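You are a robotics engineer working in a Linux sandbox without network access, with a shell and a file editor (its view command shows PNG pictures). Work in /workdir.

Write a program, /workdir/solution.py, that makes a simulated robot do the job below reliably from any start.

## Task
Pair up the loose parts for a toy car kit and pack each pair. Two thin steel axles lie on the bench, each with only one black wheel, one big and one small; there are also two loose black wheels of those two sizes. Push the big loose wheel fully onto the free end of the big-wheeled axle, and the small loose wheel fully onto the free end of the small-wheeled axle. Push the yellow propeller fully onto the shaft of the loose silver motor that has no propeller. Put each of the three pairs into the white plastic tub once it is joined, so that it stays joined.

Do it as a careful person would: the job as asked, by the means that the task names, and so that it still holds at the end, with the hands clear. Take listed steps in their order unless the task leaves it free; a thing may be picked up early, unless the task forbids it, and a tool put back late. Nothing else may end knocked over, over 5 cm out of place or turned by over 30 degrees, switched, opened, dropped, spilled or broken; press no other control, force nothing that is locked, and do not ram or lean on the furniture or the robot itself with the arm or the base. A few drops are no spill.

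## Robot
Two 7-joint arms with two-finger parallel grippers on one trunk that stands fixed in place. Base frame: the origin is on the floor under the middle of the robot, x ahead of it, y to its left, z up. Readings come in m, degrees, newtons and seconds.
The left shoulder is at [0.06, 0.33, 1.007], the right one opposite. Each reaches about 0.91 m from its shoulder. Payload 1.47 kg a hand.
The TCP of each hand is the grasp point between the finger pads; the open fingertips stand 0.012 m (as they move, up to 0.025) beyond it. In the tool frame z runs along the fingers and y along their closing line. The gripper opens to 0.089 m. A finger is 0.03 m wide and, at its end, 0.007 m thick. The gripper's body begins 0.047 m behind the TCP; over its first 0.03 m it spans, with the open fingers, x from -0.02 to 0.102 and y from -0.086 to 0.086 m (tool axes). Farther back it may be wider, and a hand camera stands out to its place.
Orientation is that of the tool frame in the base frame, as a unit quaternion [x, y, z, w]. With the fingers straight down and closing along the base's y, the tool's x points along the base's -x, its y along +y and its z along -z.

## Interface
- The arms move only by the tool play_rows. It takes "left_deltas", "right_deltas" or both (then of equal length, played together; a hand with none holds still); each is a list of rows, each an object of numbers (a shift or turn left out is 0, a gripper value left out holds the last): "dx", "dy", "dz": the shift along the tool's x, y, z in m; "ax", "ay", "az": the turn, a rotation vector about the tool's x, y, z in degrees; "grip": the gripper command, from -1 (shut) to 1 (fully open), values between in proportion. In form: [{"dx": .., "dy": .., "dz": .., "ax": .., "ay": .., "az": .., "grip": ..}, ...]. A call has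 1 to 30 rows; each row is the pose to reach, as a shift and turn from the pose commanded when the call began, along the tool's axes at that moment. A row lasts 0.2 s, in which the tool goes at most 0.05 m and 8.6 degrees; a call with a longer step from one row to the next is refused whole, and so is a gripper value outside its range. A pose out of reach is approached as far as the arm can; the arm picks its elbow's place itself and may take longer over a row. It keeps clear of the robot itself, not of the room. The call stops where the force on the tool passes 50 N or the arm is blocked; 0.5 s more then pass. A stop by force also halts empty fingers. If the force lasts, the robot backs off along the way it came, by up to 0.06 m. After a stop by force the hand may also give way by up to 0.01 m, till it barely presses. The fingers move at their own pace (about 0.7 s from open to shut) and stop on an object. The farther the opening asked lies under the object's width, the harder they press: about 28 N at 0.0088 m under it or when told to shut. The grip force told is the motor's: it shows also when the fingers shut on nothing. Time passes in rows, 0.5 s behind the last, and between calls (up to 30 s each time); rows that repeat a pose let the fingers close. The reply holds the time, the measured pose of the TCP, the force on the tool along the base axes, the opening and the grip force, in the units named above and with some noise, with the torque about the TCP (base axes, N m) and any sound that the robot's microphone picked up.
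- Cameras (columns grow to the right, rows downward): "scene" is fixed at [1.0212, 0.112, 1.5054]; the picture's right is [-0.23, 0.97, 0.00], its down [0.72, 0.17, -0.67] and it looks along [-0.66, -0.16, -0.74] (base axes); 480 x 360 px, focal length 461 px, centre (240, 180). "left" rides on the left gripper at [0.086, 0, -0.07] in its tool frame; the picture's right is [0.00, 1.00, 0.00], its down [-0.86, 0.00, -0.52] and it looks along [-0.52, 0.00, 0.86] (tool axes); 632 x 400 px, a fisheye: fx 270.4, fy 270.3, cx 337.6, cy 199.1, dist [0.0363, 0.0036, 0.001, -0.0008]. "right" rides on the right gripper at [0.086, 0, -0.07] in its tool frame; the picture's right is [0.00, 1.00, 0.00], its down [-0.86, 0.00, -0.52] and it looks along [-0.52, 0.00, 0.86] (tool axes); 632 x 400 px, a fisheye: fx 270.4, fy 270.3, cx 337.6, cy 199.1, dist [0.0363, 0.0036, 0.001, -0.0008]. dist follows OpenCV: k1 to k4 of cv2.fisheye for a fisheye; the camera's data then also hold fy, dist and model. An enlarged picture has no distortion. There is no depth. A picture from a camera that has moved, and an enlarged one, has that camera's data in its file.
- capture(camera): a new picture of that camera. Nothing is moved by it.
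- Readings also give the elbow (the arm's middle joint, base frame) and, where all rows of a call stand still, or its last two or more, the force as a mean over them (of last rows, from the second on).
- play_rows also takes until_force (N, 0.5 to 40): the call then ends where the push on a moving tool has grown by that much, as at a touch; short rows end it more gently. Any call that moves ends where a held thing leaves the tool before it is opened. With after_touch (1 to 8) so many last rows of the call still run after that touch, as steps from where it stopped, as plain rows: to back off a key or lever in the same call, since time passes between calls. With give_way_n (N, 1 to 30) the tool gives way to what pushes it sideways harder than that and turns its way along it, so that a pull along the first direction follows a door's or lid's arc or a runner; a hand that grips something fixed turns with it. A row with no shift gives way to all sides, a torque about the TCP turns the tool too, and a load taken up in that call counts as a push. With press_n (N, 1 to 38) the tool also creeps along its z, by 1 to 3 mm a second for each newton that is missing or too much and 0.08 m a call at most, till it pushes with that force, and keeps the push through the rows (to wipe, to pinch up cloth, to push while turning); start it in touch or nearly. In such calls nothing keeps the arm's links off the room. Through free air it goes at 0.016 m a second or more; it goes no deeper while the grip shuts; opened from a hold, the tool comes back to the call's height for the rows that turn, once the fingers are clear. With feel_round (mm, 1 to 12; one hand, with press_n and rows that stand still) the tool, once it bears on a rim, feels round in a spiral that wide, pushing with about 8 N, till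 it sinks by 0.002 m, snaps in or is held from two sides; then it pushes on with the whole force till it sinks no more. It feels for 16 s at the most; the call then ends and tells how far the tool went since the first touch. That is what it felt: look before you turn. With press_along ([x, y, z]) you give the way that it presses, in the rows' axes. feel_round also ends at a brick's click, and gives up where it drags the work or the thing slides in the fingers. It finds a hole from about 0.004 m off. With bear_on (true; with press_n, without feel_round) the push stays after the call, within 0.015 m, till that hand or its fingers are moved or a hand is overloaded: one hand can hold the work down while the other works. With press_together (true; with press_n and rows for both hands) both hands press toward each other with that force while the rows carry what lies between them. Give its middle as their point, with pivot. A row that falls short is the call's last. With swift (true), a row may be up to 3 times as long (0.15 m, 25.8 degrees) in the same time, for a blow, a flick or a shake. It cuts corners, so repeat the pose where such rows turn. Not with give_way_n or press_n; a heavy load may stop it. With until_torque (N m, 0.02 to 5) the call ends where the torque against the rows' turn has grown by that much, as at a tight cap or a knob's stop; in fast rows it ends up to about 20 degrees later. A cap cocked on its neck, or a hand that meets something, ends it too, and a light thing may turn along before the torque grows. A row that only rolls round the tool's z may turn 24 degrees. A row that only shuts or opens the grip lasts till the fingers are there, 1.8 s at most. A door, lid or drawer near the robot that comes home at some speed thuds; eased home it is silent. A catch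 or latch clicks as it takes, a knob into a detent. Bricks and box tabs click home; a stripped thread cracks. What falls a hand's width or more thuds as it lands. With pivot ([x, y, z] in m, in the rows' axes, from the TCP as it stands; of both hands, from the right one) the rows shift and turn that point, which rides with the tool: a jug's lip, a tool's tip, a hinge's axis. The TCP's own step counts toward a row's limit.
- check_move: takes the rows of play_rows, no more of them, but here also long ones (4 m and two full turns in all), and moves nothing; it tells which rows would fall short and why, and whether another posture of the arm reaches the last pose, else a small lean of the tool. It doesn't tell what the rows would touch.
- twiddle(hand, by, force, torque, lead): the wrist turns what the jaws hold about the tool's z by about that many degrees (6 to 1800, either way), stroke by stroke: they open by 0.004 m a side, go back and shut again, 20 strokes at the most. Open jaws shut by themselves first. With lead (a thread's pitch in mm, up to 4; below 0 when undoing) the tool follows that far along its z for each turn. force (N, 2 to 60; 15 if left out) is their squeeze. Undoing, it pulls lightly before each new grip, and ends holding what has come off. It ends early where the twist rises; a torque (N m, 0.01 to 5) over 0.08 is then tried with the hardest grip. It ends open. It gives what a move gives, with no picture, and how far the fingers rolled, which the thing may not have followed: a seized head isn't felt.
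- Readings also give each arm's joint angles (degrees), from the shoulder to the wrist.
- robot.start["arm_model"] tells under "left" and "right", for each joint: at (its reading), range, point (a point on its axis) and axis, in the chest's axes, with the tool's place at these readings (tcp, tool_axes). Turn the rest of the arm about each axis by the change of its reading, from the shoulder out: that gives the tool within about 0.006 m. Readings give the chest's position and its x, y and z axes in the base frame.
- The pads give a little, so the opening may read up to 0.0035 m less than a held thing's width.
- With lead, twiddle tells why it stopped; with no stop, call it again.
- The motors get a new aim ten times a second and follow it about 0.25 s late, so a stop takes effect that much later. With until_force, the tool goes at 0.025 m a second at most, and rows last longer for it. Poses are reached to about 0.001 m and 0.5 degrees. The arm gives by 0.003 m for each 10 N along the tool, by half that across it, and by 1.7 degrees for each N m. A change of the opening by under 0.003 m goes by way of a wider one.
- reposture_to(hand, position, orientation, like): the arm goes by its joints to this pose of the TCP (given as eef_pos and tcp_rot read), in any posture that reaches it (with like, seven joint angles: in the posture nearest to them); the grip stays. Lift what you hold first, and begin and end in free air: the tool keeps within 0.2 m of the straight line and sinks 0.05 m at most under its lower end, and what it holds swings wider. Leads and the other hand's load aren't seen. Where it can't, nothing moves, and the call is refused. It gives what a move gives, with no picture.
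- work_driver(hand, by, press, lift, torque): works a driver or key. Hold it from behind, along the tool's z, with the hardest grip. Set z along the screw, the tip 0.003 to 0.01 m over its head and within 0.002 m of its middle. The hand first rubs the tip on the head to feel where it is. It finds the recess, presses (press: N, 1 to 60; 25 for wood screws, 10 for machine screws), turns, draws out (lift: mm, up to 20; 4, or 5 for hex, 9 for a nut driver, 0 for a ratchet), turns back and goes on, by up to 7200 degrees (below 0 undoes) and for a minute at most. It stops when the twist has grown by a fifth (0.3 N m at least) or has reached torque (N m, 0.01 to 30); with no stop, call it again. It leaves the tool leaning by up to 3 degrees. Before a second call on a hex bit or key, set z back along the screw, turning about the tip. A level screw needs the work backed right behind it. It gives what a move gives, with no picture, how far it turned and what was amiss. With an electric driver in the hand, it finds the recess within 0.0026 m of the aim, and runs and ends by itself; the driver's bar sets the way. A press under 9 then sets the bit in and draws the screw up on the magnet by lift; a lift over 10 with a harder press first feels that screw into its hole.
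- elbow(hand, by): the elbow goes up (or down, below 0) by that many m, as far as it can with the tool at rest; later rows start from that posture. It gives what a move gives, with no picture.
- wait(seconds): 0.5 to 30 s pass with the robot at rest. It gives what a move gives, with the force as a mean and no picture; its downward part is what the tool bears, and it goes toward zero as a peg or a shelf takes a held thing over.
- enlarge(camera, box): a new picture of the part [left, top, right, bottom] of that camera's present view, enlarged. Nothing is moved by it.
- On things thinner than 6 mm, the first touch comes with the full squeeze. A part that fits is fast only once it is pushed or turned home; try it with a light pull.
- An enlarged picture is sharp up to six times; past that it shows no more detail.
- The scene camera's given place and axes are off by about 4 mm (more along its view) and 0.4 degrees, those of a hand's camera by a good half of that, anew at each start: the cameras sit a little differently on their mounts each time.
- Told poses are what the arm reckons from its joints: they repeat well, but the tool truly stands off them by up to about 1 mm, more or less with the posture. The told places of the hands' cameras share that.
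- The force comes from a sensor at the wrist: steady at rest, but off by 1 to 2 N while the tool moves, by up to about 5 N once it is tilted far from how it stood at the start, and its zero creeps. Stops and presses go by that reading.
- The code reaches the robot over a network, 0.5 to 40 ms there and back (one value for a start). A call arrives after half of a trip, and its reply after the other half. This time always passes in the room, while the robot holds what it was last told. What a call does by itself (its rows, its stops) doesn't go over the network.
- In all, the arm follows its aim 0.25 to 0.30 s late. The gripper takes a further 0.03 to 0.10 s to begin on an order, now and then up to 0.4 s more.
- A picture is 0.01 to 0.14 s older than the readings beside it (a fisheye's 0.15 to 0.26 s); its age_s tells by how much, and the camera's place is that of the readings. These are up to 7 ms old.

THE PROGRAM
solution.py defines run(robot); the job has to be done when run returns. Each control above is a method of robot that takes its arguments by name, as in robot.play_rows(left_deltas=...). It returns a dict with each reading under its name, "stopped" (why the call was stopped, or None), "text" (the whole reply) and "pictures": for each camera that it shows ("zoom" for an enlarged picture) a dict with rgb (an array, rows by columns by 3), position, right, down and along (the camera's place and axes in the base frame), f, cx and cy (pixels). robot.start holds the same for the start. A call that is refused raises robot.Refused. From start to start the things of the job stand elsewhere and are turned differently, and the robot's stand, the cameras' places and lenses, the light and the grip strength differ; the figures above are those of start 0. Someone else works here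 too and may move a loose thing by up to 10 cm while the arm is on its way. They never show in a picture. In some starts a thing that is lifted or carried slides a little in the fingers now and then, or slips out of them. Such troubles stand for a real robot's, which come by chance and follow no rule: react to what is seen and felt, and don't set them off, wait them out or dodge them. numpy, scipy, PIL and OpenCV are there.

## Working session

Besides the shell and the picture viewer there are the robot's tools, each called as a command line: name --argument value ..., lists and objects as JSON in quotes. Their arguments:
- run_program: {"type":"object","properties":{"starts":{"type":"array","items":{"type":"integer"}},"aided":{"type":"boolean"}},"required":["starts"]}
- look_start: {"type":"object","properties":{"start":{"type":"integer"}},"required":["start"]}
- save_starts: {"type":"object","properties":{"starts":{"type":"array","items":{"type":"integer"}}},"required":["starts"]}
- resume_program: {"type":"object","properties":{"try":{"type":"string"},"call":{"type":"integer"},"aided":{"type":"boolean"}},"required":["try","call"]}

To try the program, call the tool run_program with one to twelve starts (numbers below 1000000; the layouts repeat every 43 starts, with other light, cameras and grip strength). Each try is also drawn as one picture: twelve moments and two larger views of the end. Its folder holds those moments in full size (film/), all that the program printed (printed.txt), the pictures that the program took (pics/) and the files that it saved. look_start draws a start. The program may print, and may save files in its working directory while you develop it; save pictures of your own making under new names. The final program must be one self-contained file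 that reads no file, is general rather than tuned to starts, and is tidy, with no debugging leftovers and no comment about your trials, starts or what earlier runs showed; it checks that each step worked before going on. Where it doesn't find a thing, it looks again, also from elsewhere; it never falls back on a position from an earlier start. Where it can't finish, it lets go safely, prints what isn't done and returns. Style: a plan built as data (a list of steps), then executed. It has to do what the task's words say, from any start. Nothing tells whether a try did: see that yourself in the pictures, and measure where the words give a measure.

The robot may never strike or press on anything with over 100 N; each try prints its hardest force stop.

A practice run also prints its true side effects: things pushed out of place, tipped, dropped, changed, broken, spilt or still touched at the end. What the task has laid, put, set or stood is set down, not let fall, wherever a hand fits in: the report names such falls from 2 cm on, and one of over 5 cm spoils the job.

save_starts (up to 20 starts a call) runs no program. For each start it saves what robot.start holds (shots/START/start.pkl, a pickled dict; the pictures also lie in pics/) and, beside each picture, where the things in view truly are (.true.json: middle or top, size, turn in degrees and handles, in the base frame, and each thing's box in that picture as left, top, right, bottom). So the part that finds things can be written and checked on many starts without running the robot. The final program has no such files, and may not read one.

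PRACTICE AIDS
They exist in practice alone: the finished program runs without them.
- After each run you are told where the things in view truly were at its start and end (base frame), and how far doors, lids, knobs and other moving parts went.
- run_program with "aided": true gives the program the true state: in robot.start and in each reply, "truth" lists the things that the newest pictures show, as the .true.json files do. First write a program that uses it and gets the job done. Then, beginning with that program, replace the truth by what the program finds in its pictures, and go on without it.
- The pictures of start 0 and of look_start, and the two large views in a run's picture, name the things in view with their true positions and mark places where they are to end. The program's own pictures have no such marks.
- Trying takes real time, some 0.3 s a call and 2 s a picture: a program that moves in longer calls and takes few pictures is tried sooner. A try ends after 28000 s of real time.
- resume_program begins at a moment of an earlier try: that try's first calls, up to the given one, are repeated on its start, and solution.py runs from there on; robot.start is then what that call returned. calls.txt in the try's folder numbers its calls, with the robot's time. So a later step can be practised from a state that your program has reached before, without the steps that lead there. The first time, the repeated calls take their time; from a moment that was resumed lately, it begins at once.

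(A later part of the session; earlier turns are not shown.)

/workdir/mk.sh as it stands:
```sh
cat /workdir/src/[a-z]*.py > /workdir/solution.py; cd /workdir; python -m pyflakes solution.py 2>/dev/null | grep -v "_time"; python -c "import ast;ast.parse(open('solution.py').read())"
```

```bash
cd /workdir && cat src/d_motion.py src/e_eyes.py src/f_bench.py
```

```text
# -------------------------------------------------------------------- motion


class Trouble(Exception):
    """A step did not work out."""


class Impasse(Trouble):
    """A trouble that trying again will not cure."""


class Kinematics:
    """One arm's joints, to choose postures with the elbow up."""

    def __init__(self, model, chest):
        self.axes = unit(np.array(model["axis"]) @ chest[:3, :3].T)
        self.points = apply(chest, 1000 * np.array(model["point"]))
        self.zero = np.array(model["at"], float)
        self.low, self.high = np.array(model["range"], float).T
        tool = shift(1000 * np.array(model["tcp"]))
        tool[:3, :3] = np.array(model["tool_axes"]).T
        self.tool = chest @ tool
        self.roll_sense = np.sign(self.axes[6] @ self.tool[:3, 2])

    def forward(self, joints):
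        """The tool's pose and its Jacobian."""
        pose, axes, points = np.eye(4), [], []
        for axis, point, change in zip(self.axes, self.points, joints - self.zero):
            axes.append(pose[:3, :3] @ axis)
            points.append(apply(pose, point))
            pose = pose @ turned(np.eye(4), axis * change, point)
        pose = pose @ self.tool
        linear = np.radians(np.cross(axes, pose[:3, 3] - np.array(points)))
        return pose, np.c_[linear, axes].T

    def solve(self, goal):
        """Joint angles for the pose, clear of limits and full stretch, or None."""
        low, high = self.low + 6, self.high - 6
        low[3], low[5], low[6], high[6] = 30, -60, -720, 720
        weight = np.array([1, 1, 1, 4, 4, 4.0])
        free = [0, 1, 3, 4, 5, 6]
        for swivel in (0, 25, -25):
            joints = np.array([25, 20, swivel, 90, 0, 65, 0.0])
            joints[6] = self.roll_sense * roll_of(inverse(self.forward(joints)[0]) @ goal)
            for _ in range(25):
                pose, jacobian = self.forward(joints)
                error = weight * np.r_[goal[:3, 3] - pose[:3, 3], rotation_of(goal @ inverse(pose))]
                if np.linalg.norm(error) < 0.5:
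                    break
                j = jacobian[:, free] * weight[:, None]
                step = np.linalg.solve(j.T @ j + 0.05 * np.eye(6), j.T @ error)
                joints[free] += step * min(1, 25 / np.abs(step).max())
                joints = np.clip(joints, low, high)
            else:
                return None
            joints[6] = (joints[6] + 180) % 360 - 180
            if self.low[6] + 8 < joints[6] < self.high[6] - 8:
                return joints
        return None


class Arms:
    """The robot's controls in terms of poses."""

    def __init__(self, robot):
        self.robot = robot
        self.state = robot.start
        self.sounds = []
        chest = shift(1000 * np.array(self.state["chest position"]))
        chest[:3, :3] = np.array(self.state["chest axes"]).T
        self.kinematics = {h: Kinematics(robot.start["arm_model"][h], chest) for h in HANDS}

    def pose(self, hand):
        pose = shift(1000 * np.array(self.state[hand + "_eef_pos"]))
        pose[:3, :3] = Rotation.from_quat(self.state[hand + "_tcp_rot"]).as_matrix()
        return pose

    def opening(self, hand):
        return 1000 * self.state[hand + "_width"]

    def force(self, hand):
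        return np.array(self.state.get(hand + "_mean force", self.state[hand + "_force"]))

    def heard(self, sound):
        return any(sound in report for report in self.sounds)

    def reaches(self, hand, *poses):
        return all(self.kinematics[hand].solve(pose) is not None for pose in poses)

    def call(self, control, **arguments):
        """Run one control; returns why it was stopped, or None."""
        try:
            self.state = getattr(self.robot, control)(**arguments)
        except self.robot.Refused as refusal:
            raise Trouble(f"a move was refused: {refusal}") from None
        if self.state.get("heard"):
            self.sounds.append(str(self.state["heard"]))
        return self.state["stopped"]

    def path(self, hand, goal, pace, far=False):
        """Poses a row apart on the straight way; a far one rolls the way round that the wrist can."""
        start = self.pose(hand)
        step = inverse(start) @ goal
        roll = roll_of(step)
        lean = rotation_of(step @ turn(-roll * Z))
        if far:
            wrist = self.posture(hand, goal)[6] - self.state[hand + "_joint angles"][6]
            roll += 360 * round((wrist * self.kinematics[hand].roll_sense - roll) / 360)
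        count = int(max(np.linalg.norm(step[:3, 3]) / pace, np.hypot(np.linalg.norm(lean), roll) / 7.5)) + 1
        return [start @ shift(t * step[:3, 3]) @ turn(t * lean) @ turn(t * roll * Z)
                for t in np.arange(1, count + 1) / count]

    def follow(self, hand, path, opening=None, touch=None):
        """Go through the poses; returns whether a touch of that many newtons ended the move."""
        for first in range(0, len(path), 22):
            here = inverse(self.pose(hand))
            steps = [here @ pose for pose in path[first:first + 22]]
            rows = [dict(zip(("dx", "dy", "dz", "ax", "ay", "az"),
                             np.r_[step[:3, 3] / 1000, rotation_of(step)].tolist())) for step in steps]
            if opening is not None:
                rows[0]["grip"] = self.grip_value(opening)
            guard = {"until_force": touch} if touch else {}
            stopped = self.call("play_rows", **{hand + "_deltas": rows}, **guard)
            if stopped and touch and "as was asked" in stopped:
                return True
            if stopped:
                raise Trouble(stopped)
        if not near(self.pose(hand), path[-1], 10, 4):
            raise Trouble(f"the {hand} arm fell short")
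        return False

    def glide(self, hand, goal, pace=30, rest=0, opening=None, touch=None):
        """Go straight, by `pace` a row at most, then stand for `rest` rows."""
        return self.follow(hand, self.path(hand, goal, pace) + [goal] * rest, opening, touch)

    def posture(self, hand, goal):
        joints = self.kinematics[hand].solve(goal)
        if joints is None:
            raise Trouble(f"a pose is out of the {hand} arm's reach")
        return joints

    def swing(self, hand, goal):
        """Go through free air into a posture with the elbow up: by the joints, or else straight."""
        like = self.posture(hand, goal).tolist()
        try:
            stopped = self.call("reposture_to", hand=hand, position=(goal[:3, 3] / 1000).tolist(), like=like,
                                orientation=Rotation.from_matrix(goal[:3, :3]).as_quat().tolist())
        except Trouble:
            stopped = self.follow(hand, self.path(hand, goal, 30, far=True))
        if stopped:
            raise Trouble(stopped)

    @staticmethod
    def grip_value(opening):
        return float(np.clip(opening / 44.5 - 1, -1, 1))

    def grip(self, hand, opening):
        self.call("play_rows", **{hand + "_deltas": [{"grip": self.grip_value(opening)}]})


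# ------------------------------------------------------------------- cameras


class Eyes:
    """The two hand cameras."""

    def __init__(self, arms):
        self.arms = arms
        self.mount_error = {}
        self.lens = {hand: View.of(arms.robot.capture(camera=hand)["pictures"][hand], inverse(arms.pose(hand)))
                     for hand in HANDS}

    def view(self, hand, picture):
        tool = self.arms.pose(hand)
        return View.of(picture, tool @ self.mount_error.get(hand, np.eye(4)) @ inverse(tool))

    def wide(self, hand):
        return self.view(hand, self.arms.robot.capture(camera=hand)["pictures"][hand])

    def close(self, hand, point, span):
        """An enlarged picture, `span` wide at the point."""
        lens, point = self.lens[hand], apply(inverse(self.arms.pose(hand)), point)
        half = int(min(span * lens.scale(point), *lens.size) / 2)
        middle = np.clip(lens.project(point).astype(int), half, lens.size - half)
        reply = self.arms.robot.enlarge(camera=hand, box=np.r_[middle - half, middle + half].tolist())
        return self.view(hand, reply["pictures"]["zoom"])

    def blockers(self):
        return [(fingers(self.arms.opening(hand)), self.arms.pose(hand)) for hand in HANDS]

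    def calibrate(self, hand):
        """Find how the camera sits on its mount, by where it sees the hand's own fingers."""
        shape, tool = fingers(self.arms.opening(hand)), self.arms.pose(hand)
        view = self.close(hand, apply(tool, 5 * Z), self.arms.opening(hand) + 50)
        fits = []
        for depth in (-5, 0, 5):
            guess = shift(depth * unit(tool[:3, 3] - view.eye)) @ tool
            guess = shift(best_shift(shape, guess, view, 8)) @ guess
            fits.append(fit(shape, guess, [view], tool, tool, (4, 4, 4, 0.1, 0.1, 0.1), slack=[0.01 * np.eye(3)]))
        seen, support = max(fits, key=lambda result: result[1][0])
        self.debug = view, shape, seen, support
        if support[0] > 0.5:
            self.mount_error[hand] = inverse(seen) @ tool


# --------------------------------------------------------- a map of the bench


def cells_of(points):
    cells = np.rint((points[..., :2] - GRID[0, 0, :2]) / CELL).astype(int)
    cells = np.clip(cells, 0, np.array(GRID.shape[:2]) - 1)
    return cells[..., 0], cells[..., 1]


def footprint(points):
    return paint([points], GRID[0, 0], GRID.shape[:2]) > 0.3


def stamp(relief, shape, pose):
    """Raise a map of heights to the shape's upper side."""
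    for solid in shape.solids:
        solid = solid.placed(pose)
        inside, roofs = footprint(solid.points), solid.planes[solid.planes[:, 2] > 0.2]
        tops = -(GRID[inside] @ roofs[:, :3].T + roofs[:, 3]) / roofs[:, 2]
        relief[inside] = np.maximum(relief[inside], tops.min(axis=1))


def lift_needed(relief, points):
    """How far the points have to rise to be clear of the relief."""
    return float((relief[cells_of(points)] - points[..., 2]).max())


class Bench:
    """What the cameras have shown: the bench's height, its bare wood and where things lie."""

    def __init__(self, eyes, height):
        self.eyes = eyes
        self.height = height   # a guess till it is gauged
        self.bare = np.zeros(GRID.shape[:2], bool)
        self.places = {}
        self.tub_heading = X   # its two ends look alike

    def flatten(self, view):
        return TopView(view, self.height, self.eyes.blockers())

    def note_bare(self, top):
        covered = top.covered > 0
        for shape, pose in self.places.items():
            covered &= ~top.hidden_by(shape, pose, self.height)
        self.bare[top.seen] = ~covered[top.seen]

    def gauge(self, first, second):
        """Take the rough height and the bare wood from two views; returns whether they show the bench."""
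        height = bench_height(first, second)
        if height is not None:
            self.height = height
            for view in (first, second):
                self.note_bare(self.flatten(view))
        return height is not None

    def examine(self, hand, point):
        """Look closely at what lies there."""
        top = self.flatten(self.eyes.close(hand, point, 180))
        self.places.update(top.recognise(point, PARTS))
        return top

    def confirm(self, hand, shape):
        """Look again at a part that was seen before; returns its pose."""
        self.note_bare(self.examine(hand, self.places.pop(shape)[:3, 3]))
        if shape not in self.places:
            raise Trouble(f"the {shape.name} is no longer where it was")
        return self.places[shape]

    def examine_tub(self, hand, guess, blockers=()):
        """Fit the tub near the guess; returns whether it is there."""
        view = self.eyes.close(hand, apply(guess, TUB_HEIGHT * Z), 200)
        blockers = [*self.eyes.blockers(), *blockers]
        start = shift(best_shift(TUB, guess, view, 6, blockers)) @ guess
        pose, support = fit(TUB, start, [view], at_height(guess, self.height), np.eye(4),
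                            (5, 5, 0.3, 0.1, 0.1, 5), blockers)
        self.debug = view, pose, support
        if support[0] > 0.42:
            self.tub_heading = pose[:3, 0] if pose[:3, 0] @ self.tub_heading > 0 else -pose[:3, 0]
            self.places[TUB] = frame(pose[:3, 3], Z, self.tub_heading)
        return support[0] > 0.42

    def seek_tub(self, hand, top, blockers=()):
        clearness, guess = top.rim()
        return clearness > 0.045 and self.examine_tub(hand, guess, blockers)

    def scan(self, hand):
        """Take in everything that this camera shows and that is not known yet."""
        top = self.flatten(self.eyes.wide(hand))
        if TUB not in self.places:
            self.seek_tub(hand, top)
        for spot, _ in top.blobs():
            if not any(top.hidden_by(*known, self.height)[cells_of(spot)] for known in self.places.items()):
                self.examine(hand, spot)
        self.note_bare(top)

    def relief(self, margin, unknown=72, without=None):
        """Heights of what stands on the bench, widened by the margin; other things count as `unknown` high."""
        relief = (self.height + unknown * ~self.bare).astype(np.float32)
        for shape, pose in self.places.items():
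            if shape is not without:
                stamp(relief, shape, pose)
        return cv2.dilate(relief, disc(2 * margin))

    def free_spots(self, point):
        """Spots of bare bench with room round them, the nearest to the point first."""
        free = (self.relief(1) < self.height + 1).astype(np.uint8)
        room = CELL * cv2.distanceTransform(free, cv2.DIST_L2, 5)
        spots = GRID[::12, ::12][room[::12, ::12] > 65]
        return sorted(spots, key=lambda spot: np.linalg.norm((spot - point)[:2]))
```

```bash
cd /workdir && cat src/g_hands.py src/h_join.py
```

```text
# ---------------------------------------------- taking, carrying, setting down

OPEN = 89.0
HOVER = 125.0                # of the fingertips over the bench, for a look and for a swing


@dataclass
class Grasp:
    tool: np.ndarray
    width: float
    opening: float    # on the way down
    flat: bool        # the fingertips have to go right down to the bench
    pitch: float
    for_joining: bool


@dataclass
class Load:
    shape: Shape
    pose: np.ndarray  # in the tool's frame
    grasp: Grasp


def grasps(hand, shape, pose, floor):
    """All ways to take a part that lies so.

    An axle is taken by the faces of its wheel, which keeps the hand slim enough for the tub.
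    """
    flat = abs(pose[2, 2]) > 0.8
    by_faces = shape.kind in ("axle", "wheels") and not flat
    width, depth, down = 2 * shape.radius, 5.0 if flat else 11.0, -Z
    if shape.kind == "propeller":
        width = 61.0   # over the tips of two blades
        blades = [pose @ turn(120 * k * Z) @ turn(180 * X) for k in range(3)]
        holds = [(apply(blade, (5, 9, 0)), blade[:3, :3] @ level(68)) for blade in blades]
    elif flat:
        holds = [(pose[:3, 3], level(yaw)) for yaw in range(0, 360, 15)]
    elif by_faces:
        width, depth, down = TYRE_WIDTH, -3.0, pose[2, 2] * pose[:3, 2] - Z
        wheels = [np.zeros(3)] + [2 * shape.middle] * (shape.kind == "wheels")
        holds = [(apply(pose, centre), SIDE[hand] * np.cross(Z, pose[:3, 2])) for centre in wheels]
    else:
        holds = [(pose[:3, 3], -pose[:3, 2])]
    opening = min(max(width + 16, 26), 70)
    for (point, ahead), sense, pitch in itertools.product(holds, (1, -1), (0, 6, -6, 12, -12, 20, -20, 30, -30)):
        toward_low_corner = -np.clip(pitch, -8, 8) if flat else 0
        tool = (frame(point, down, sense * ahead) @ turn(pitch * Y)
                @ shift((-toward_low_corner, 0, depth - finger_reach(width))))
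        tips = apply(tool, [(x, 0, finger_reach(width)) for x in (-11, 11)])[:, 2].min()
        rise = floor - tips if flat else max(floor + 2 - tips, 0)
        for_joining = sense > 0 and (by_faces or abs(pitch) <= 12)
        yield Grasp(shift(rise * Z) @ tool, width, opening, flat, abs(pitch), for_joining)


class Hands:
    """Moves that mind what stands on the bench and what the fingers hold."""

    def __init__(self, arms, eyes, bench):
        self.arms, self.eyes, self.bench = arms, eyes, bench
        self.loads = {}

    def held(self, hand):
        """The shape in that hand and its pose."""
        return self.loads[hand].shape, self.arms.pose(hand) @ self.loads[hand].pose

    def bulk(self, hand):
        """Points on the hand and its load, in the tool's frame."""
        load = self.loads[hand]
        return np.vstack([hand_points(round(load.grasp.width)), apply(load.pose, load.shape.points)])

    def check_hold(self, hand):
        load = self.loads[hand]
        if abs(self.arms.opening(hand) - load.grasp.width) > min(3.5, load.grasp.width / 2):
            raise Trouble(f"the {load.shape.name} is not held properly")
        if self.arms.heard("pop") and any(load.shape is p.whole for p in PAIRS):
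            raise Trouble(f"the {load.shape.name} has come apart")

    def rise(self, hand):
        """Draw an empty hand back and up to where it may swing."""
        tool = self.arms.pose(hand)
        missing = self.bench.height + HOVER - apply(tool, hand_points(round(self.arms.opening(hand))))[:, 2].min()
        if missing > 15:
            back = self.drawn_in(hand, tool @ shift(-min(missing, 75) * Z))
            self.arms.glide(hand, back, pace=15)
            self.arms.glide(hand, self.drawn_in(hand, at_height(back, tool[2, 3] + missing)))

    def drawn_in(self, hand, tool):
        """The pose as much nearer to the shoulder as it has to be; the arm reaches less far when raised."""
        inward = unit((self.arms.kinematics[hand].points[1] - tool[:3, 3]) * (X + Y))
        poses = (shift(length * inward) @ tool for length in range(0, 150, 10))
        return next((pose for pose in poses if self.arms.reaches(hand, pose)), tool)

    def go_empty(self, hand, goal, opening=OPEN):
        if not near(self.arms.pose(hand), goal, 10, 5):
            self.rise(hand)
            self.arms.swing(hand, goal)
        self.arms.grip(hand, opening)

    def park(self, hand):
        self.go_empty(hand, frame((400, SIDE[hand] * 380, self.bench.height + 220), -Z, -SIDE[hand] * Y))

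    def carry(self, hand, goal):
        """Take the load to the goal, no higher than the things on the way ask for."""
        start, relief, bulk = self.arms.pose(hand), self.bench.relief(12), self.bulk(hand)
        way = [start, *self.arms.path(hand, goal, 20, far=True)]
        cruise = 14 + max(lift_needed(relief, apply(at_height(pose, 0), bulk)) for pose in way)
        if cruise > start[2, 3] + 3:
            self.arms.glide(hand, at_height(start, cruise), pace=15)
        self.arms.follow(hand, self.arms.path(hand, at_height(goal, max(cruise, goal[2, 3])), 25, far=True))
        self.arms.glide(hand, goal, pace=15, rest=1)
        self.check_hold(hand)

    def grasp_chooser(self, shape):
        """A function that picks a hand's best grasp of the shape at a pose, or None."""
        tight, roomy = self.bench.relief(2, 30, shape), self.bench.relief(12, 72, shape)

        def cost(grasp):
            points = apply(grasp.tool, hand_points(round(grasp.opening)))
            return (4 * grasp.pitch + angle_between(grasp.tool[:3, 0], X) / 10
                    + 30 * (lift_needed(roomy, points) > 3) + 300 * (lift_needed(tight, points) > 3))

        def choose(hand, pose, for_joining, dearest=np.inf):
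            ways = [g for g in grasps(hand, shape, pose, self.bench.height) if g.for_joining or not for_joining]
            return next((g for g in sorted(ways, key=cost)
                         if cost(g) < dearest and self.arms.reaches(hand, g.tool, shift(80 * Z) @ g.tool)), None)
        return choose

    def hover(self, hand, grasp):
        return self.drawn_in(hand, grasp.tool @ shift(HOVER / grasp.tool[2, 2] * Z))

    def take(self, hand, shape, for_joining):
        """Look at the part from above and from close by, grip it and lift it a little."""
        arms, bench = self.arms, self.bench

        def plan(pose):
            grasp = self.grasp_chooser(shape)(hand, pose, for_joining)
            if grasp is None:
                raise Trouble(f"the {hand} hand cannot get at the {shape.name}")
            return grasp

        grasp = plan(bench.places[shape])
        self.go_empty(hand, self.hover(hand, grasp))
        pose = bench.confirm(hand, shape)
        grasp = plan(pose)
        if not near(arms.pose(hand), self.hover(hand, grasp), 40, 10):
            self.go_empty(hand, self.hover(hand, grasp))
        over = apply(pose, shape.points)[:, 2].max() - bench.height + 8
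        arms.glide(hand, shift(max(over, 80) * Z) @ grasp.tool, opening=grasp.opening)
        arms.glide(hand, shift(over * Z) @ grasp.tool, pace=15, rest=1)

        view = self.eyes.close(hand, apply(pose, shape.middle), 100)
        seen, support = fit(shape, pose, [view], pose, np.eye(4), (2, 2, 0.5, 1, 1, 2), self.eyes.blockers())
        self.debug = view, seen, support
        if support[0] < 0.45:
            raise Trouble(f"the {shape.name} is no longer where it was")
        tool = shift((seen[:3, 3] - pose[:3, 3]) * (X + Y)) @ grasp.tool
        self.descend(hand, tool, grasp)

        in_hand = inverse(arms.pose(hand)) @ shape.set_on(seen, bench.height)
        in_hand[1, 3] = (inverse(tool) @ seen)[1, 3]
        arms.grip(hand, max(grasp.width - 3, 0))
        arms.grip(hand, 0)
        self.loads[hand] = Load(shape, in_hand, grasp)
        del bench.places[shape]
        self.check_hold(hand)
        arms.glide(hand, shift(20 * Z) @ tool, pace=8)
        self.check_hold(hand)

    def descend(self, hand, tool, grasp):
        """Lower the open fingers round a part, for a flat one right down to the bench."""
        if self.arms.glide(hand, shift(8 * grasp.flat * Z) @ tool, pace=3, touch=4):
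            raise Trouble("the fingers met something on the way down")
        if grasp.flat and self.feel_height(hand, tool) > self.bench.height + 3:
            raise Trouble("the fingers came down on something")

    def feel_height(self, hand, tool):
        """Sink through the tool's pose till the fingertips touch; returns their height."""
        if not self.arms.glide(hand, shift(-35 * Z) @ tool, pace=1, touch=3):
            raise Trouble("the fingertips did not meet the bench")
        reach = finger_reach(self.arms.opening(hand))
        return apply(self.arms.pose(hand), [(-11, 0, reach), (11, 0, reach)])[:, 2].min()

    def touch_bench(self, hand):
        """Feel for the bench's true height, on a free spot below the hand."""
        here, opening = self.arms.pose(hand), 30
        for spot in self.bench.free_spots(here[:3, 3]):
            tool = frame(spot + (self.bench.height + finger_reach(opening)) * Z, -Z, here[:3, 0])
            if self.arms.reaches(hand, tool, shift(HOVER * Z) @ tool):
                self.go_empty(hand, shift(HOVER * Z) @ tool, opening)
                self.arms.glide(hand, shift(30 * Z) @ tool, pace=12)
                self.bench.height = self.feel_height(hand, tool)
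                return
        raise Trouble("no bare spot shows on the bench")

    def lower_and_release(self, hand, tool):
        """Go down to the tool's pose and on till the load rests, then open."""
        self.check_hold(hand)
        if not self.arms.glide(hand, shift(-25 * Z) @ tool, pace=1.2, touch=3.5):
            raise Trouble("the load came to rest on nothing")
        self.release(hand)

    def release(self, hand, spare=12):
        self.arms.grip(hand, self.arms.opening(hand) + spare)
        del self.loads[hand]

    def set_down(self, hand, point, suits=lambda pose: True):
        """Lay the load on a free spot near the point, as it lay before but for its yaw."""
        load, relief = self.loads[hand], self.bench.relief(10)
        for spot, yaw in itertools.product(self.bench.free_spots(point)[:60], (0, 60, -60, 120, -120, 180)):
            tool = turn(yaw * Z) @ load.grasp.tool
            tool = shift((spot - apply(tool @ load.pose, load.shape.middle)) * (X + Y)) @ tool
            tool = shift((self.bench.height - apply(tool, self.bulk(hand))[:, 2].min()) * Z) @ tool
            if (lift_needed(relief, apply(tool, self.bulk(hand))) < 1
                    and self.arms.reaches(hand, tool, shift(90 * Z) @ tool) and suits(tool @ load.pose)):
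                self.carry(hand, shift(12 * Z) @ tool)
                self.lower_and_release(hand, tool)
                self.bench.places[load.shape] = tool @ load.pose
                return
        raise Trouble(f"there is no free spot for the {load.shape.name}")

    def note_losses(self):
        """Open a hand that has lost its load, and keep clear of where that may have landed."""
        for hand in [hand for hand in self.loads if self.arms.opening(hand) < 1]:
            below = self.held(hand)[1][:3, 3] * (X + Y)
            self.bench.bare &= np.linalg.norm(GRID - below, axis=2) > 45
            self.release(hand)

    def let_go(self, hand, point):
        """Put down whatever is still in the hand: near the point, else near the hand, else right below it."""
        for lay in (lambda: self.set_down(hand, point),
                    lambda: self.set_down(hand, self.arms.pose(hand)[:3, 3]),
                    lambda: self.lower_and_release(hand, at_height(self.arms.pose(hand), self.bench.height))):
            if hand in self.loads:
                self.loads[hand].grasp.width = self.arms.opening(hand)
                with contextlib.suppress(Trouble):
                    lay()
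                self.note_losses()
        if hand in self.loads:
            self.release(hand)


# ------------------------------------------------------------------- joining

LOOK_GAP = 26.0   # from the shaft's tip to the hole, at which both cameras see both parts
SLANT = 35.0      # of the shaft over the level
PLAY = (4, 2, 5, 1, 6, 1)   # how far a part may be off in the fingers, along and about the tool's axes
ROUNDS, PROBES = 5, 4   # looks, and pushes after each look
RUB = 2.6         # half a stroke of the hand while the hole is felt for; the arms give, so the part moves less


class Joiner:
    """Pushes the part in one hand onto the shaft in the other."""

    def __init__(self, hands, pair, holder):
        self.hands, self.arms, self.eyes = hands, hands.arms, hands.eyes
        self.pair, self.holder, self.pusher = pair, holder, OTHER[holder]
        self.camera_side = X   # where the pusher's camera stands from the shaft

    def aimed(self, hand, mouth, direction, tool_axis, toward):
        """The tool's pose that puts its load's mouth there, facing that way, with a tool axis rolled `toward`."""
        load = self.hands.loads[hand]
        own = frame(apply(load.pose, load.shape.mouth * Z), load.pose[:3, 2], tool_axis)
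        return frame(mouth, direction, toward) @ inverse(own)

    def tip(self):
        """A frame at the shaft's tip, z along the shaft."""
        shape, pose = self.hands.held(self.holder)
        return frame(apply(pose, shape.mouth * Z), pose[:3, 2], X)

    def hole(self):
        """Where the hole's entrance is, in the tip's frame."""
        shape, pose = self.hands.held(self.pusher)
        return apply(inverse(self.tip()) @ pose, shape.mouth * Z)

    def facing(self, offset):
        """The pusher's pose with the hole at that offset from the tip."""
        tip = self.tip()
        return self.aimed(self.pusher, apply(tip, offset), -tip[:3, 2], X, self.camera_side)

    def meet(self, point):
        """Bring the parts face to face, low over the bench near the point."""
        axis = apply(turn(SIDE[self.pusher] * SLANT * X), SIDE[self.pusher] * Y)
        tools = {self.holder: self.aimed(self.holder, np.zeros(3), axis, Z, -Z)}
        across = unit(np.cross(apply(tools[self.holder], self.eyes.lens[self.holder].eye), axis))
        self.camera_side = np.sign(across[0]) * across + 0.5 * X
        tools[self.pusher] = self.aimed(self.pusher, np.zeros(3), -axis, X, self.camera_side)
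        bulk = np.vstack([apply(tool, self.hands.bulk(hand)) for hand, tool in tools.items()])
        relief = self.hands.bench.relief(25)
        spots = [point * (X + Y) + (x, y, 0) for x in range(-100, 101, 25) for y in range(-50, 151, 25)]
        spots = [spot + (lift_needed(relief, bulk + spot) + 22) * Z for spot in spots]
        for spot in sorted(spots, key=lambda s: s[2] + np.linalg.norm((s - point)[:2]) / 6):
            if all(self.arms.reaches(hand, shift(spot + along * axis) @ tool)
                   for hand, tool in tools.items() for along in (-20, 70)):
                self.hands.carry(self.holder, shift(spot) @ tools[self.holder])
                self.hands.carry(self.pusher, self.facing(70 * Z))
                return
        raise Trouble("there is no place where both hands can meet")

    def measure(self):
        """Find both parts' poses in the fingers, where they may have slid and turned.

        Each camera is trusted only across the plane through itself and the shaft. Its own
        error is then the same for both parts and drops out of their offset.
        """
        tip = self.tip()
        views = [self.eyes.close(hand, apply(tip, 4 * Z), 92) for hand in (self.holder, self.pusher)]
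        rays = unit([view.eye - tip[:3, 3] for view in views])
        across = unit(np.cross(rays, tip[:3, 2]))
        slack = [np.eye(3) - 0.99 * np.outer(a, a) + 2 * np.outer(ray, ray) for a, ray in zip(across, rays)]
        self.debug = [views]
        for hand in (self.pusher, self.holder):
            self.hands.check_hold(hand)
            tool, (shape, expected) = self.arms.pose(hand), self.hands.held(hand)
            blockers = [*self.eyes.blockers(), self.hands.held(OTHER[hand])]
            fits = []
            for pivot, lead in itertools.product((0, 8, -8, 18, -18), (None, *views)):
                guess = turned(expected, pivot * tool[:3, 1])
                if lead:
                    guess = shift(best_shift(shape, guess, lead, 14, blockers)) @ guess
                    guess, _ = fit(shape, guess, [lead], expected, tool, PLAY, blockers)
                starts = [best_shift(shape, guess, view, 4 if lead else 8, blockers) for view in views]
                fits.append(fit(shape, guess, views, expected, tool, PLAY, blockers, slack, starts))
                if min(fits[-1][1]) > 0.67:
                    break
            pose, support = max(fits, key=lambda result: np.prod(result[1]))
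            self.debug.append((hand, shape, pose, support, len(fits), inverse(tool) @ expected, inverse(tool) @ pose))
            if min(support) < 0.45:
                raise Trouble(f"the {shape.name} cannot be made out in the fingers")
            self.hands.loads[hand].pose = inverse(tool) @ pose

    def line_up(self):
        for _ in range(5):
            self.arms.glide(self.pusher, self.facing(LOOK_GAP * Z), pace=12, rest=4)
            self.measure()
            if near(self.arms.pose(self.pusher), self.facing(LOOK_GAP * Z), 2.5, 2.5):
                return

    def nudge(self, step, **how):
        """Move the pusher by a step given in the tip's frame."""
        goal = shift(self.tip()[:3, :3] @ step) @ self.arms.pose(self.pusher)
        return self.arms.glide(self.pusher, goal, **how)

    def rub(self):
        """Stroke the part lightly to and fro over the shaft's tip, in a star, so that the tip drops into the hole."""
        centre = -self.hole() * (X + Y)
        corners = [np.zeros(3), *(centre + RUB * level(k * 1080 / 7) - 0.2 * k * Z for k in range(7))]
        steps = [a + (b - a) * t / 3 for a, b in itertools.pairwise(corners) for t in (1, 2, 3)] + [centre - 1.4 * Z]
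        axes, start = self.tip()[:3, :3], self.arms.pose(self.pusher)
        self.arms.follow(self.pusher, [shift(axes @ step) @ start for step in steps])

    def probe(self):
        """Push lightly, feeling for the hole after each miss; returns whether the part is on."""
        self.arms.glide(self.pusher, self.facing(7 * Z), pace=6, rest=3)
        slack_reading = self.tension()
        self.arms.sounds.clear()
        for _ in range(PROBES):
            if self.hole()[2] < 4:
                self.rub()
            if not self.nudge(-24 * Z, pace=1.1, touch=self.pair.push):
                return False
            if self.arms.heard("snap") or self.hole()[2] < 2 - HOLE_DEPTH:
                return self.press_home(slack_reading)
        return False

    def tension(self):
        """The pull between the hands along the shaft, as the wrists read it."""
        return (self.arms.force(self.holder) - self.arms.force(self.pusher)) @ self.tip()[:3, 2] / 2

    def press_home(self, slack_reading):
        """Press till the part snaps home, then pull lightly; returns whether it holds."""
        for more in (2, 4):
            self.nudge(-14 * Z, pace=1, touch=self.pair.push + more)
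            if self.arms.heard("snap") or self.hole()[2] < -2 * HOLE_DEPTH:
                break
        if not self.arms.heard("snap"):
            return False
        seated = self.hole()[2]
        self.debug = [(self.tension() - slack_reading, self.hole(), list(self.arms.sounds))]
        for _ in range(8):
            self.nudge(np.clip(2 + slack_reading - self.tension(), 1.2, 4) * Z, pace=1, rest=3)
            self.debug.append((self.tension() - slack_reading, self.hole(), list(self.arms.sounds)))
            if self.hole()[2] > seated + 3 or self.arms.heard("pop"):
                return False
            if self.tension() - slack_reading > 1.6:
                self.nudge(-2.5 * Z, pace=2)
                return True
        return False

    def hand_over(self):
        """Leave the pair to the holder."""
        hand, whole = self.holder, self.pair.whole
        tool, shaft, hub = self.arms.pose(hand), self.hands.held(hand)[1], self.hands.held(self.pusher)[1]
        pose, grasp = frame(shaft[:3, 3], shaft[:3, 2], hub[:3, 0]), self.hands.loads[hand].grasp
        self.hands.loads[hand] = Load(whole, inverse(tool) @ pose, grasp)
        self.hands.check_hold(hand)
        self.hands.release(self.pusher, 16)

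    def join(self):
        try:
            for _ in range(ROUNDS):
                self.line_up()
                if self.probe():
                    self.hand_over()
                    return
            raise Trouble(f"the {self.pair.hub.name} does not go on")
        finally:
            self.nudge(45 * Z, pace=10, rest=2)

    def inspect(self):
        """See that the part has stayed on the shaft, now that it is let go."""
        hub, blockers = self.pair.hub, self.eyes.blockers()
        expected = self.hands.held(self.holder)[1] @ self.pair.seat
        view = self.eyes.close(self.pusher, expected[:3, 3], 110)
        guess = shift(best_shift(hub, expected, view, 12, blockers)) @ expected
        seen, support = fit(hub, guess, [view], expected, expected, (5, 5, 5, 5, 5, 10), blockers)
        self.debug = view, seen, support
        if support[0] < 0.45:
            raise Trouble(f"the {hub.name} does not show on its shaft")
```

```bash
cd /workdir && cat src/h2_pack.py src/i_job.py src/z_debug.py; cat ed.py dev.py show.py
```

```text
# ------------------------------------------------------------------- packing

BERTHS = (18, -20, 0)   # wished-for places across the tub; the motor lies over the two axles
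LET_GO = 4.0            # how far the fingers open in the tub; much wider, they would wedge between two wheels


class Packer:
    """Lays the joined pairs into the tub."""

    def __init__(self, hands):
        self.hands, self.arms, self.eyes, self.bench = hands, hands.arms, hands.eyes, hands.bench
        self.contents = {}   # poses in the tub's frame

    def relief(self):
        tub = self.bench.places[TUB]
        relief = np.full(GRID.shape[:2], self.bench.height + TUB_HEIGHT, np.float32)
        relief[footprint(apply(tub, TUB_RIM[1]))] = self.bench.height + TUB_HEIGHT / 2
        relief[footprint(apply(tub, TUB_FLOOR))] = self.bench.height + TUB_FLOOR[0, 2]
        relief = cv2.dilate(relief, disc(6))
        for shape, pose in self.contents.items():
            stamp(relief, shape, tub @ pose)
        return relief

    def berth(self, hand):
        """The tool's pose that brings the load deepest into the tub, and how much deeper the hand could go."""
        load, relief = self.hands.loads[hand], self.relief()
        widened = cv2.dilate(relief, disc(6))
        middle, bulk = apply(load.pose, load.shape.middle), self.hands.bulk(hand)
        open_hand = hand_points(round(load.grasp.width + LET_GO))
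        along = [apply(pose, shape.middle)[0] for shape, pose in self.contents.items()]
        wish = np.array([np.mean(along or 0), BERTHS[len(along)]])
        options = []
        for sense, lean in itertools.product((1, -1), (0, 5, -5, 10, -10)):
            centred = frame(np.zeros(3), -Z, sense * Y) @ turn(lean * X) @ shift(-middle)
            for spot in itertools.product(range(-16, 17, 2), range(-22, 23, 2)):
                tool = self.bench.places[TUB] @ shift((*spot, 0)) @ centred
                lowest = lift_needed(widened, apply(tool, open_hand))
                lift = max(lowest, lift_needed(relief, apply(tool, bulk)))
                cost = lift + 0.2 * np.abs(spot - wish).sum() + 0.2 * abs(lean) - tool[0, 0]
                options.append((cost, shift(lift * Z) @ tool, lift - lowest))
        barred = []
        for _, tool, spare in sorted(options, key=lambda option: option[0]):
            if not any(near(tool, other, 25, 3) for other in barred):
                if self.arms.reaches(hand, tool, self.above(tool)):
                    return tool, spare
                barred.append(tool)
        raise Trouble("the tub is out of reach")

    def above(self, tool):
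        return at_height(tool, self.bench.height + TUB_HEIGHT + 68)

    def locate(self, shape, view, blockers):
        """Find a wheel pair near where it was laid, as it may have rolled; returns whether it shows whole."""
        tub = self.bench.places[TUB]
        laid, fits = tub @ self.contents[shape], []
        for rolled, yaw in itertools.product((0, 20, -20), (0, 10, -10)):
            expected = shift(rolled * tub[:3, 1]) @ turned(laid, yaw * Z, apply(laid, shape.middle))
            guess = shift(best_shift(shape, expected, view, 18, blockers)) @ expected
            fits.append(fit(shape, guess, [view], expected, np.eye(4), (10, 10, 3, 10, 10, 10), blockers))
            if fits[-1][1][0] > 0.6:
                break
        pose, support = max(fits, key=lambda result: result[1][0])
        self.debug.append((shape, pose, support, laid, len(fits)))
        if support[0] > 0.5:
            self.contents[shape] = inverse(tub) @ pose
        return support[0] > 0.5

    def yellow_area(self, view):
        """How many square millimetres of yellow show through the tub's opening."""
        opening = footprint(apply(self.bench.places[TUB], TUB_RIM[1]))
        _, green, blue = sample(view.tones, view.project(GRID + (self.bench.height + TUB_HEIGHT) * Z))[opening].T
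        return np.sum(green - blue > np.median(green - blue) + 0.4) * CELL ** 2

    def survey(self, hand):
        """Look into the tub; returns the pairs that show there. Of the motor, grey on grey, the propeller tells."""
        bench, found = self.bench, []
        held = [self.hands.held(hand)] if hand in self.hands.loads else []
        if not (bench.examine_tub(hand, bench.places.pop(TUB), held)
                or bench.seek_tub(hand, bench.flatten(self.eyes.wide(hand)), held)):
            raise Trouble("the tub is no longer where it was")
        tub, blockers = bench.places[TUB], self.eyes.blockers() + held
        view = self.eyes.close(hand, apply(tub, 20 * Z), 140) if self.contents else None
        self.debug = [view]
        for shape in self.contents:
            if self.yellow_area(view) > 60 if shape.kind == "motor" else self.locate(shape, view, blockers):
                found.append(shape)
                blockers.append((shape, tub @ self.contents[shape]))
        return found

    def lay_in(self, hand):
        """Lower the load into its berth. After an early touch look again; at last, anywhere well inside will do."""
        self.contents.pop(self.hands.loads[hand].shape, None)
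        for last_try in (False, False, True):
            self.hands.carry(hand, self.above(self.berth(hand)[0]))
            self.survey(hand)
            tool, spare = self.berth(hand)
            self.hands.carry(hand, self.above(tool))
            early = self.arms.glide(hand, shift(16 * Z) @ tool, pace=4, touch=3)
            if not early:
                self.arms.glide(hand, shift(-min(spare, 8) * Z) @ tool, pace=1.2, touch=2.5)
            self.hands.check_hold(hand)
            shape, pose = self.hands.held(hand)
            laid = inverse(self.bench.places[TUB]) @ pose
            if not early or last_try and apply(laid, shape.middle)[2] < TUB_HEIGHT - 12:
                self.hands.release(hand, LET_GO)
                self.contents[shape] = laid
                self.debug = tool, self.arms.pose(hand), laid, spare
                self.arms.glide(hand, self.above(tool), pace=8)
                return
        raise Trouble("the hand met something on the way into the tub")

    def check(self, hand, shape):
        """See that the pair lies in the tub in one piece, from one side or else from the other."""
        for bearing in (0, 195):
            side = level(SIDE[hand] * bearing)
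            over = frame(apply(self.bench.places[TUB], 165 * Z) - 60 * side, -Z, side)
            self.hands.go_empty(hand, self.hands.drawn_in(hand, over))
            if shape in self.survey(hand):
                return
        raise Trouble(f"the {shape.name} does not show in the tub")


# ------------------------------------------------------------------- the job

# Where a hand looks from: ahead, out to its own side, and the camera's bearing from the fingers.
STATIONS = ((500, 170, 195), (500, 310, 195), (440, 190, 195), (440, 330, 195))
LOOKOUTS = ((540, 170, 195), (540, 200, 0), (620, 100, 195), (560, 380, 195), (430, 120, 300),
            (480, 40, 240), (640, 280, 330), (500, 480, 270), (600, 20, 20))
LOOK_HEIGHT = 260.0
ATTEMPTS = 12


class Job:
    """The steps of the plan. The holder has the shaft and packs; the other hand pushes."""

    def __init__(self, robot):
        self.arms = Arms(robot)
        self.eyes = Eyes(self.arms)
        self.bench = Bench(self.eyes, min(self.arms.pose(hand)[2, 3] for hand in HANDS) - LOOK_HEIGHT)
        self.hands = Hands(self.arms, self.eyes, self.bench)
        self.packer = Packer(self.hands)
        self.holder = "right"
        self.middle = 580 * X    # of the work, between the arms

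    def lookout(self, hand, place):
        ahead, out, bearing = place
        point = (ahead, SIDE[hand] * out, self.bench.height + LOOK_HEIGHT)
        return self.hands.drawn_in(hand, frame(point, -Z, level(SIDE[hand] * bearing)))

    def gauge_bench(self, hand):
        """Find the bench's height: roughly from pictures taken side by side, then by touch."""
        views = []
        for place in STATIONS:
            self.arms.swing(hand, self.lookout(hand, place))
            self.arms.call("wait", seconds=0.6)
            views.append(self.eyes.wide(hand))
            if len(views) > 1 and self.bench.gauge(*views[-2:]):
                self.hands.touch_bench(hand)
                return
        raise Impasse("the bench cannot be made out")

    def shares(self, pair):
        """What each hand has to take, in order."""
        places = self.bench.places
        if pair.whole in places and not (pair.hub in places and pair.shaft in places):
            return [(self.holder, pair.whole)]
        return [(OTHER[self.holder], pair.hub), (self.holder, pair.shaft)]

    def missing(self, pair):
        return [s.name for s in (TUB, *dict(self.shares(pair)).values()) if s not in self.bench.places]

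    def find(self, pair):
        """Look over the bench, from one lookout after another, till the tub and the pair's parts are known."""
        for place in LOOKOUTS:
            if not self.missing(pair) and len(self.eyes.mount_error) == len(HANDS):
                break
            for hand in HANDS:
                lookout = self.lookout(hand, place)
                if hand not in self.eyes.mount_error:
                    self.hands.go_empty(hand, lookout, 52)
                    self.eyes.calibrate(hand)
                self.hands.go_empty(hand, lookout)
                self.bench.scan(hand)
                self.hands.park(hand)
        if self.missing(pair):
            raise Impasse("not found: " + ", ".join(self.missing(pair)))
        self.holder = "left" if self.bench.places[TUB][1, 3] > 0 else "right"

    def bring_near(self, pair):
        """Lay anew whatever the hand that needs it cannot take as it lies."""
        for taker, shape in self.shares(pair):
            choose, pose = self.hands.grasp_chooser(shape), self.bench.places[shape]
            if choose(taker, pose, True, dearest=300):
                continue
            giver = next((hand for dearest in (24, 60, 300, np.inf) for hand in (taker, OTHER[taker])
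                          if choose(hand, pose, False, dearest)), None)
            if giver is None:
                raise Impasse(f"the {shape.name} is out of reach")
            self.hands.take(giver, shape, for_joining=False)
            self.hands.set_down(giver, self.middle, lambda new: choose(taker, new, True, dearest=16))
            self.hands.park(giver)

    def pick_up(self, pair):
        for hand, shape in self.shares(pair):
            self.hands.take(hand, shape, for_joining=True)
            if hand != self.holder:
                aside = self.middle + (-40, SIDE[hand] * 390, self.bench.height + 70)
                self.hands.carry(hand, frame(aside, -Z, X))

    def join(self, pair):
        if self.hands.loads[self.holder].shape is not pair.whole:
            joiner = Joiner(self.hands, pair, self.holder)
            joiner.meet(self.middle)
            joiner.join()
            joiner.inspect()
            self.hands.park(joiner.pusher)

    def pack(self, pair):
        self.packer.lay_in(self.holder)
        self.packer.check(self.holder, pair.whole)
        self.hands.park(self.holder)

    def clear_away(self):
        """Put down what is still held, move the hands aside and forget where things lay."""
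        self.arms.sounds.clear()
        self.hands.note_losses()
        for hand in 2 * (OTHER[self.holder], self.holder):
            with contextlib.suppress(Trouble):
                self.hands.let_go(hand, self.middle + (hand != self.holder) * SIDE[hand] * 330 * Y)
                self.hands.park(hand)
        self.bench.places.clear()


@dataclass
class Stage:
    goal: str
    steps: tuple
    subject: object       # what the steps are done with
    vital: bool = False   # for all later stages


PAIR_STEPS = (Job.find, Job.bring_near, Job.pick_up, Job.join, Job.pack)
PLAN = [
    Stage("gauge the bench", (Job.gauge_bench,), "left", vital=True),
    *(Stage(f"join and pack the {pair.whole.name}", PAIR_STEPS, pair) for pair in PAIRS),
]


def carry_out(job, stage):
    """Do a stage's steps, from the first again after a trouble; returns whether they got done."""
    for _ in range(ATTEMPTS):
        try:
            for step in stage.steps:
                step(job, stage.subject)
            return True
        except Trouble as trouble:
            print(f"{stage.goal}: {trouble}")
            job.clear_away()
            if isinstance(trouble, Impasse):
                break
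    return False


def run(robot):
    job, left_to_do = Job(robot), list(PLAN)
    for stage in PLAN:
        if carry_out(job, stage):
            left_to_do.remove(stage)
        elif stage.vital:
            break
    for stage in left_to_do:
        print(f"NOT DONE: {stage.goal}")
    if not left_to_do:
        print("All three pairs are joined and lie in the tub.")




# ---- development harness
import pickle, time as _time, traceback
np.set_printoptions(precision=2, suppress=True, linewidth=200)
_log = open('log.txt', 'w'); _S = {'n': 0}
def _t(): return _S['arms'].state['time'] if 'arms' in _S else 0
def L(*a): print(f'[{_t():.0f}]', *a, file=_log, flush=True)
def _slim(v): return (cv2.imencode('.png', v.rgb)[1], v.pose, v.focal, v.centre, v.fisheye)
def _save(tag, views, **k):
    _S['n'] += 1; a = _S['arms']
    pickle.dump(dict(views=[_slim(v) for v in views], tools={h: (a.opening(h), a.pose(h)) for h in HANDS}, **k), open(f"d{_S['n']:03d}_{tag}.pkl", 'wb'))
    return f"d{_S['n']:03d}"
def _wrap(cls, name, after):
    f = getattr(cls, name)
    def g(self, *a, **k):
        self.debug = None; r = 'RAISED'
        try:
            r = f(self, *a, **k); return r
        finally:
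            try: after(self, r, *a, **k)
            except Exception: L('harness', traceback.format_exc())
    setattr(cls, name, g)
def _truth(name):
    key = {'big loose wheel': 'big pull-off wheel', 'small loose wheel': 'small pull-off wheel', 'big-wheeled axle': 'big wheel set', 'small-wheeled axle': 'small wheel set', 'motor': 'can motor', 'propeller': 'yellow propeller', 'tub': 'tub for flat batteries'}.get(name)
    return _S.get('truth', {}).get(key)
def _note(reply):
    if 'truth' in reply: _S['truth'] = {t['name']: t for t in reply['truth']}
def _init(self, r, robot): _S['arms'] = self
_wrap(Arms, '__init__', _init)
def _call(self, r, control, **k):
    _note(self.state)
    if r and 'as was asked' not in r or self.state.get('heard'): L('   call', control, r, self.state.get('heard'))
_wrap(Arms, 'call', _call)
_wrap(Eyes, 'calibrate', lambda s, r, h: L('cal', h, s.mount_error.get(h, np.eye(4))[:3, 3], s.debug[3]))
def _rec(s, r, point, shapes):
    m = sorted(s.debug[0], key=lambda m: -m[0])[:2] if s.debug else []
    L(' see', _save('see', [s.view], point=point, height=s.height), point[:2].round(), [(k.name, p[:3, 3].round(1), p[:3, 2]) for k, p in r.items()], s.debug and s.debug[2], [(x[3].name[:9], int(x[0]), round(float(x[1]), 2)) for x in m])
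_wrap(TopView, 'recognise', _rec)
_wrap(Bench, 'examine_tub', lambda s, r, h, g, b=(): L(' tub', _save('tub', [s.debug[0]], items=[('tub', s.debug[1])]), r, s.debug[1][:3, 3], round(roll_of(s.debug[1]), 1), s.debug[2]))
def _take(s, r, hand, shape, for_joining):
    d = s.debug; l = s.loads.get(hand)
    L('take', hand, shape.name, r or '', d and (_save('take', [d[0]], items=[(shape.name, d[1])]), d[1][:3, 3], d[2]), 'w', round(s.arms.opening(hand), 1), 'bench', round(s.bench.height, 1), l and (l.grasp.pitch, l.grasp.tool[:2, 0], l.pose[:3, 3]))
_wrap(Hands, 'take', _take)
_wrap(Hands, 'touch_bench', lambda s, r, h: L('bench', r or '', s.bench.height, s.arms.pose(h)[:3, 3]))
_wrap(Hands, 'set_down', lambda s, r, hand, *a: L('set down', hand, r or '', s.arms.pose(hand)[:3, 3]))
_wrap(Joiner, 'meet', lambda s, r, p: L('meet', r or '', s.tip()[:3, 3]))
def _meas(s, r):
    d = s.debug
    L(' measure', _save('meas', d[0], items=[(x[1].name, x[2]) for x in d[1:]], before={x[0]: (x[1].name, x[5]) for x in d[1:]}), 'hole', s.hole(), *[f'| {x[3]} n{x[4]} {x[6][:3,3]} {x[6][:3,2]}' for x in d[1:]])
_wrap(Joiner, 'measure', _meas)
_wrap(Joiner, 'inspect', lambda s, r: L(' inspect', _save('insp', [s.debug[0]], items=[(s.pair.hub.name, s.debug[1])]), s.debug[2]))
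_nudge = Joiner.nudge
def _n(self, step, **how):
    r = _nudge(self, step, **how)
    if how.get('touch') == self.pair.push: L(' probe', r, self.hole(), self.arms.sounds)
    return r
Joiner.nudge = _n
_wrap(Joiner, 'press_home', lambda s, r, z: L(' press', r, [(round(float(f), 1), round(float(h[2]), 1)) for f, h, _ in s.debug or []], s.arms.sounds))
_wrap(Packer, 'lay_in', lambda s, r, h: L('pack', r or '', isinstance(s.debug, tuple) and ('plan z', round(s.debug[0][2, 3], 1), 'stop z', round(s.debug[1][2, 3], 1), 'spare', round(s.debug[3], 1), 'lean', round(angle_between(s.debug[0][:3, 2], -Z)), 'in tub', apply(s.debug[2], list(s.contents)[-1].middle))))
def _survey(s, r, h):
    d = s.debug
    if d and d[0]: L(' survey', _save('survey', [d[0]], items=[(x[0].name, x[1]) for x in d[1:]], laid=[x[3] for x in d[1:]], tub=s.bench.places[TUB], held=[(s.hands.held(h)[0].name, s.hands.held(h)[1])] if h in s.hands.loads else []), *[f'| {x[2]} n{x[4]} {apply(inverse(s.bench.places[TUB]) @ x[1], x[0].middle)}' for x in d[1:]])
_wrap(Packer, 'survey', _survey)
_ya = Packer.yellow_area
def _y(self, v):
    r = _ya(self, v); L(' yellow', r); return r
Packer.yellow_area = _y
_T0 = Trouble.__init__
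def _tr(self, m): _T0(self, m); L('TROUBLE', m, [f.name for f in traceback.extract_stack()[-12:-1] if f.name != 'g'][-5:])
Trouble.__init__ = _tr
ATTEMPTS = 8
import glob
def sub(a,b):
    hits=[f for f in glob.glob('/workdir/src/*.py') if a in open(f).read()]
    assert len(hits)==1 and open(hits[0]).read().count(a)==1,(a,hits)
    s=open(hits[0]).read(); open(hits[0],'w').write(s.replace(a,b))
import glob,pickle,time,sys
for f in sorted(glob.glob('/workdir/src/[a-y]*.py')): exec(compile(open(f).read(),f,'exec'))
np.set_printoptions(precision=2,suppress=True,linewidth=170)
def draw(view,items,blockers=(),crop=None,size=None,gamma=0.7):
    im=((view.rgb[...,::-1]/255.)**gamma*255).astype('u1').copy(); allp=[]
    for shape,pose in items:
        allp.append(view.project(outline(shape,pose,view,blockers)[0]))
    p=np.vstack(allp+[np.zeros((0,2))])
    if crop and len(p):
        c=(p.min(0)+p.max(0))/2; h=(p.max(0)-p.min(0)).max()/2*crop; lo=c-h; s=size/(2*h)
    else: lo=np.zeros(2); s=(size or im.shape[1])/im.shape[1]
    size=size or im.shape[1]
    im=cv2.warpAffine(im,np.array([[s,0,(.5-lo[0])*s-.5],[0,s,(.5-lo[1])*s-.5]]),(size,size),flags=cv2.INTER_CUBIC)
    for q in p: cv2.circle(im,tuple((((q-lo)*s-.5)*16).astype(int).tolist()),8,(0,255,0),-1,cv2.LINE_AA,4)
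    return im
def sheet(ims,cols,name='tmp/m.png'):
    ims=list(ims)+[ims[0]*0]*(-len(ims)%cols)
    cv2.imwrite(name,np.vstack([np.hstack(ims[i:i+cols]) for i in range(0,len(ims),cols)]))
def toolpose(r,h):
    p=shift(1000*np.array(r[h+'_eef_pos'])); p[:3,:3]=Rotation.from_quat(r[h+'_tcp_rot']).as_matrix(); return p
SH={s.name:s for s in PARTS+(TUB,)}
def load(run,n):
    f=glob.glob(f'/workdir/runs/{run}/d{n:03d}_*.pkl')[0]; d=pickle.load(open(f,'rb'))
    d['views']=[View(cv2.imdecode(v[0],1),*v[1:]) for v in d['views']]
    d['bl']=[(fingers(w),p) for w,p in d['tools'].values()]
    d['items']=[(SH[n],p) for n,p in d.get('items',[])]
    return d
from dev import *
# show.py cols size run:n ...
ims=[]
for a in sys.argv[3:]:
    run,ns=a.split(':')
    for n in ns.split(','):
        d=load(run,int(n))
        for v in d['views']: ims.append(draw(v,d['items'],d['bl'],size=int(sys.argv[2]),gamma=.6))
sheet(ims,int(sys.argv[1]))
```

```bash
cd /workdir && sh mk.sh && cp -r src tmp/src_027 && wc -l solution.py && ls runs | tail -5
```

```text
1639 solution.py
025_start18
025_start21
025_start28
026_start21
027_start21
```

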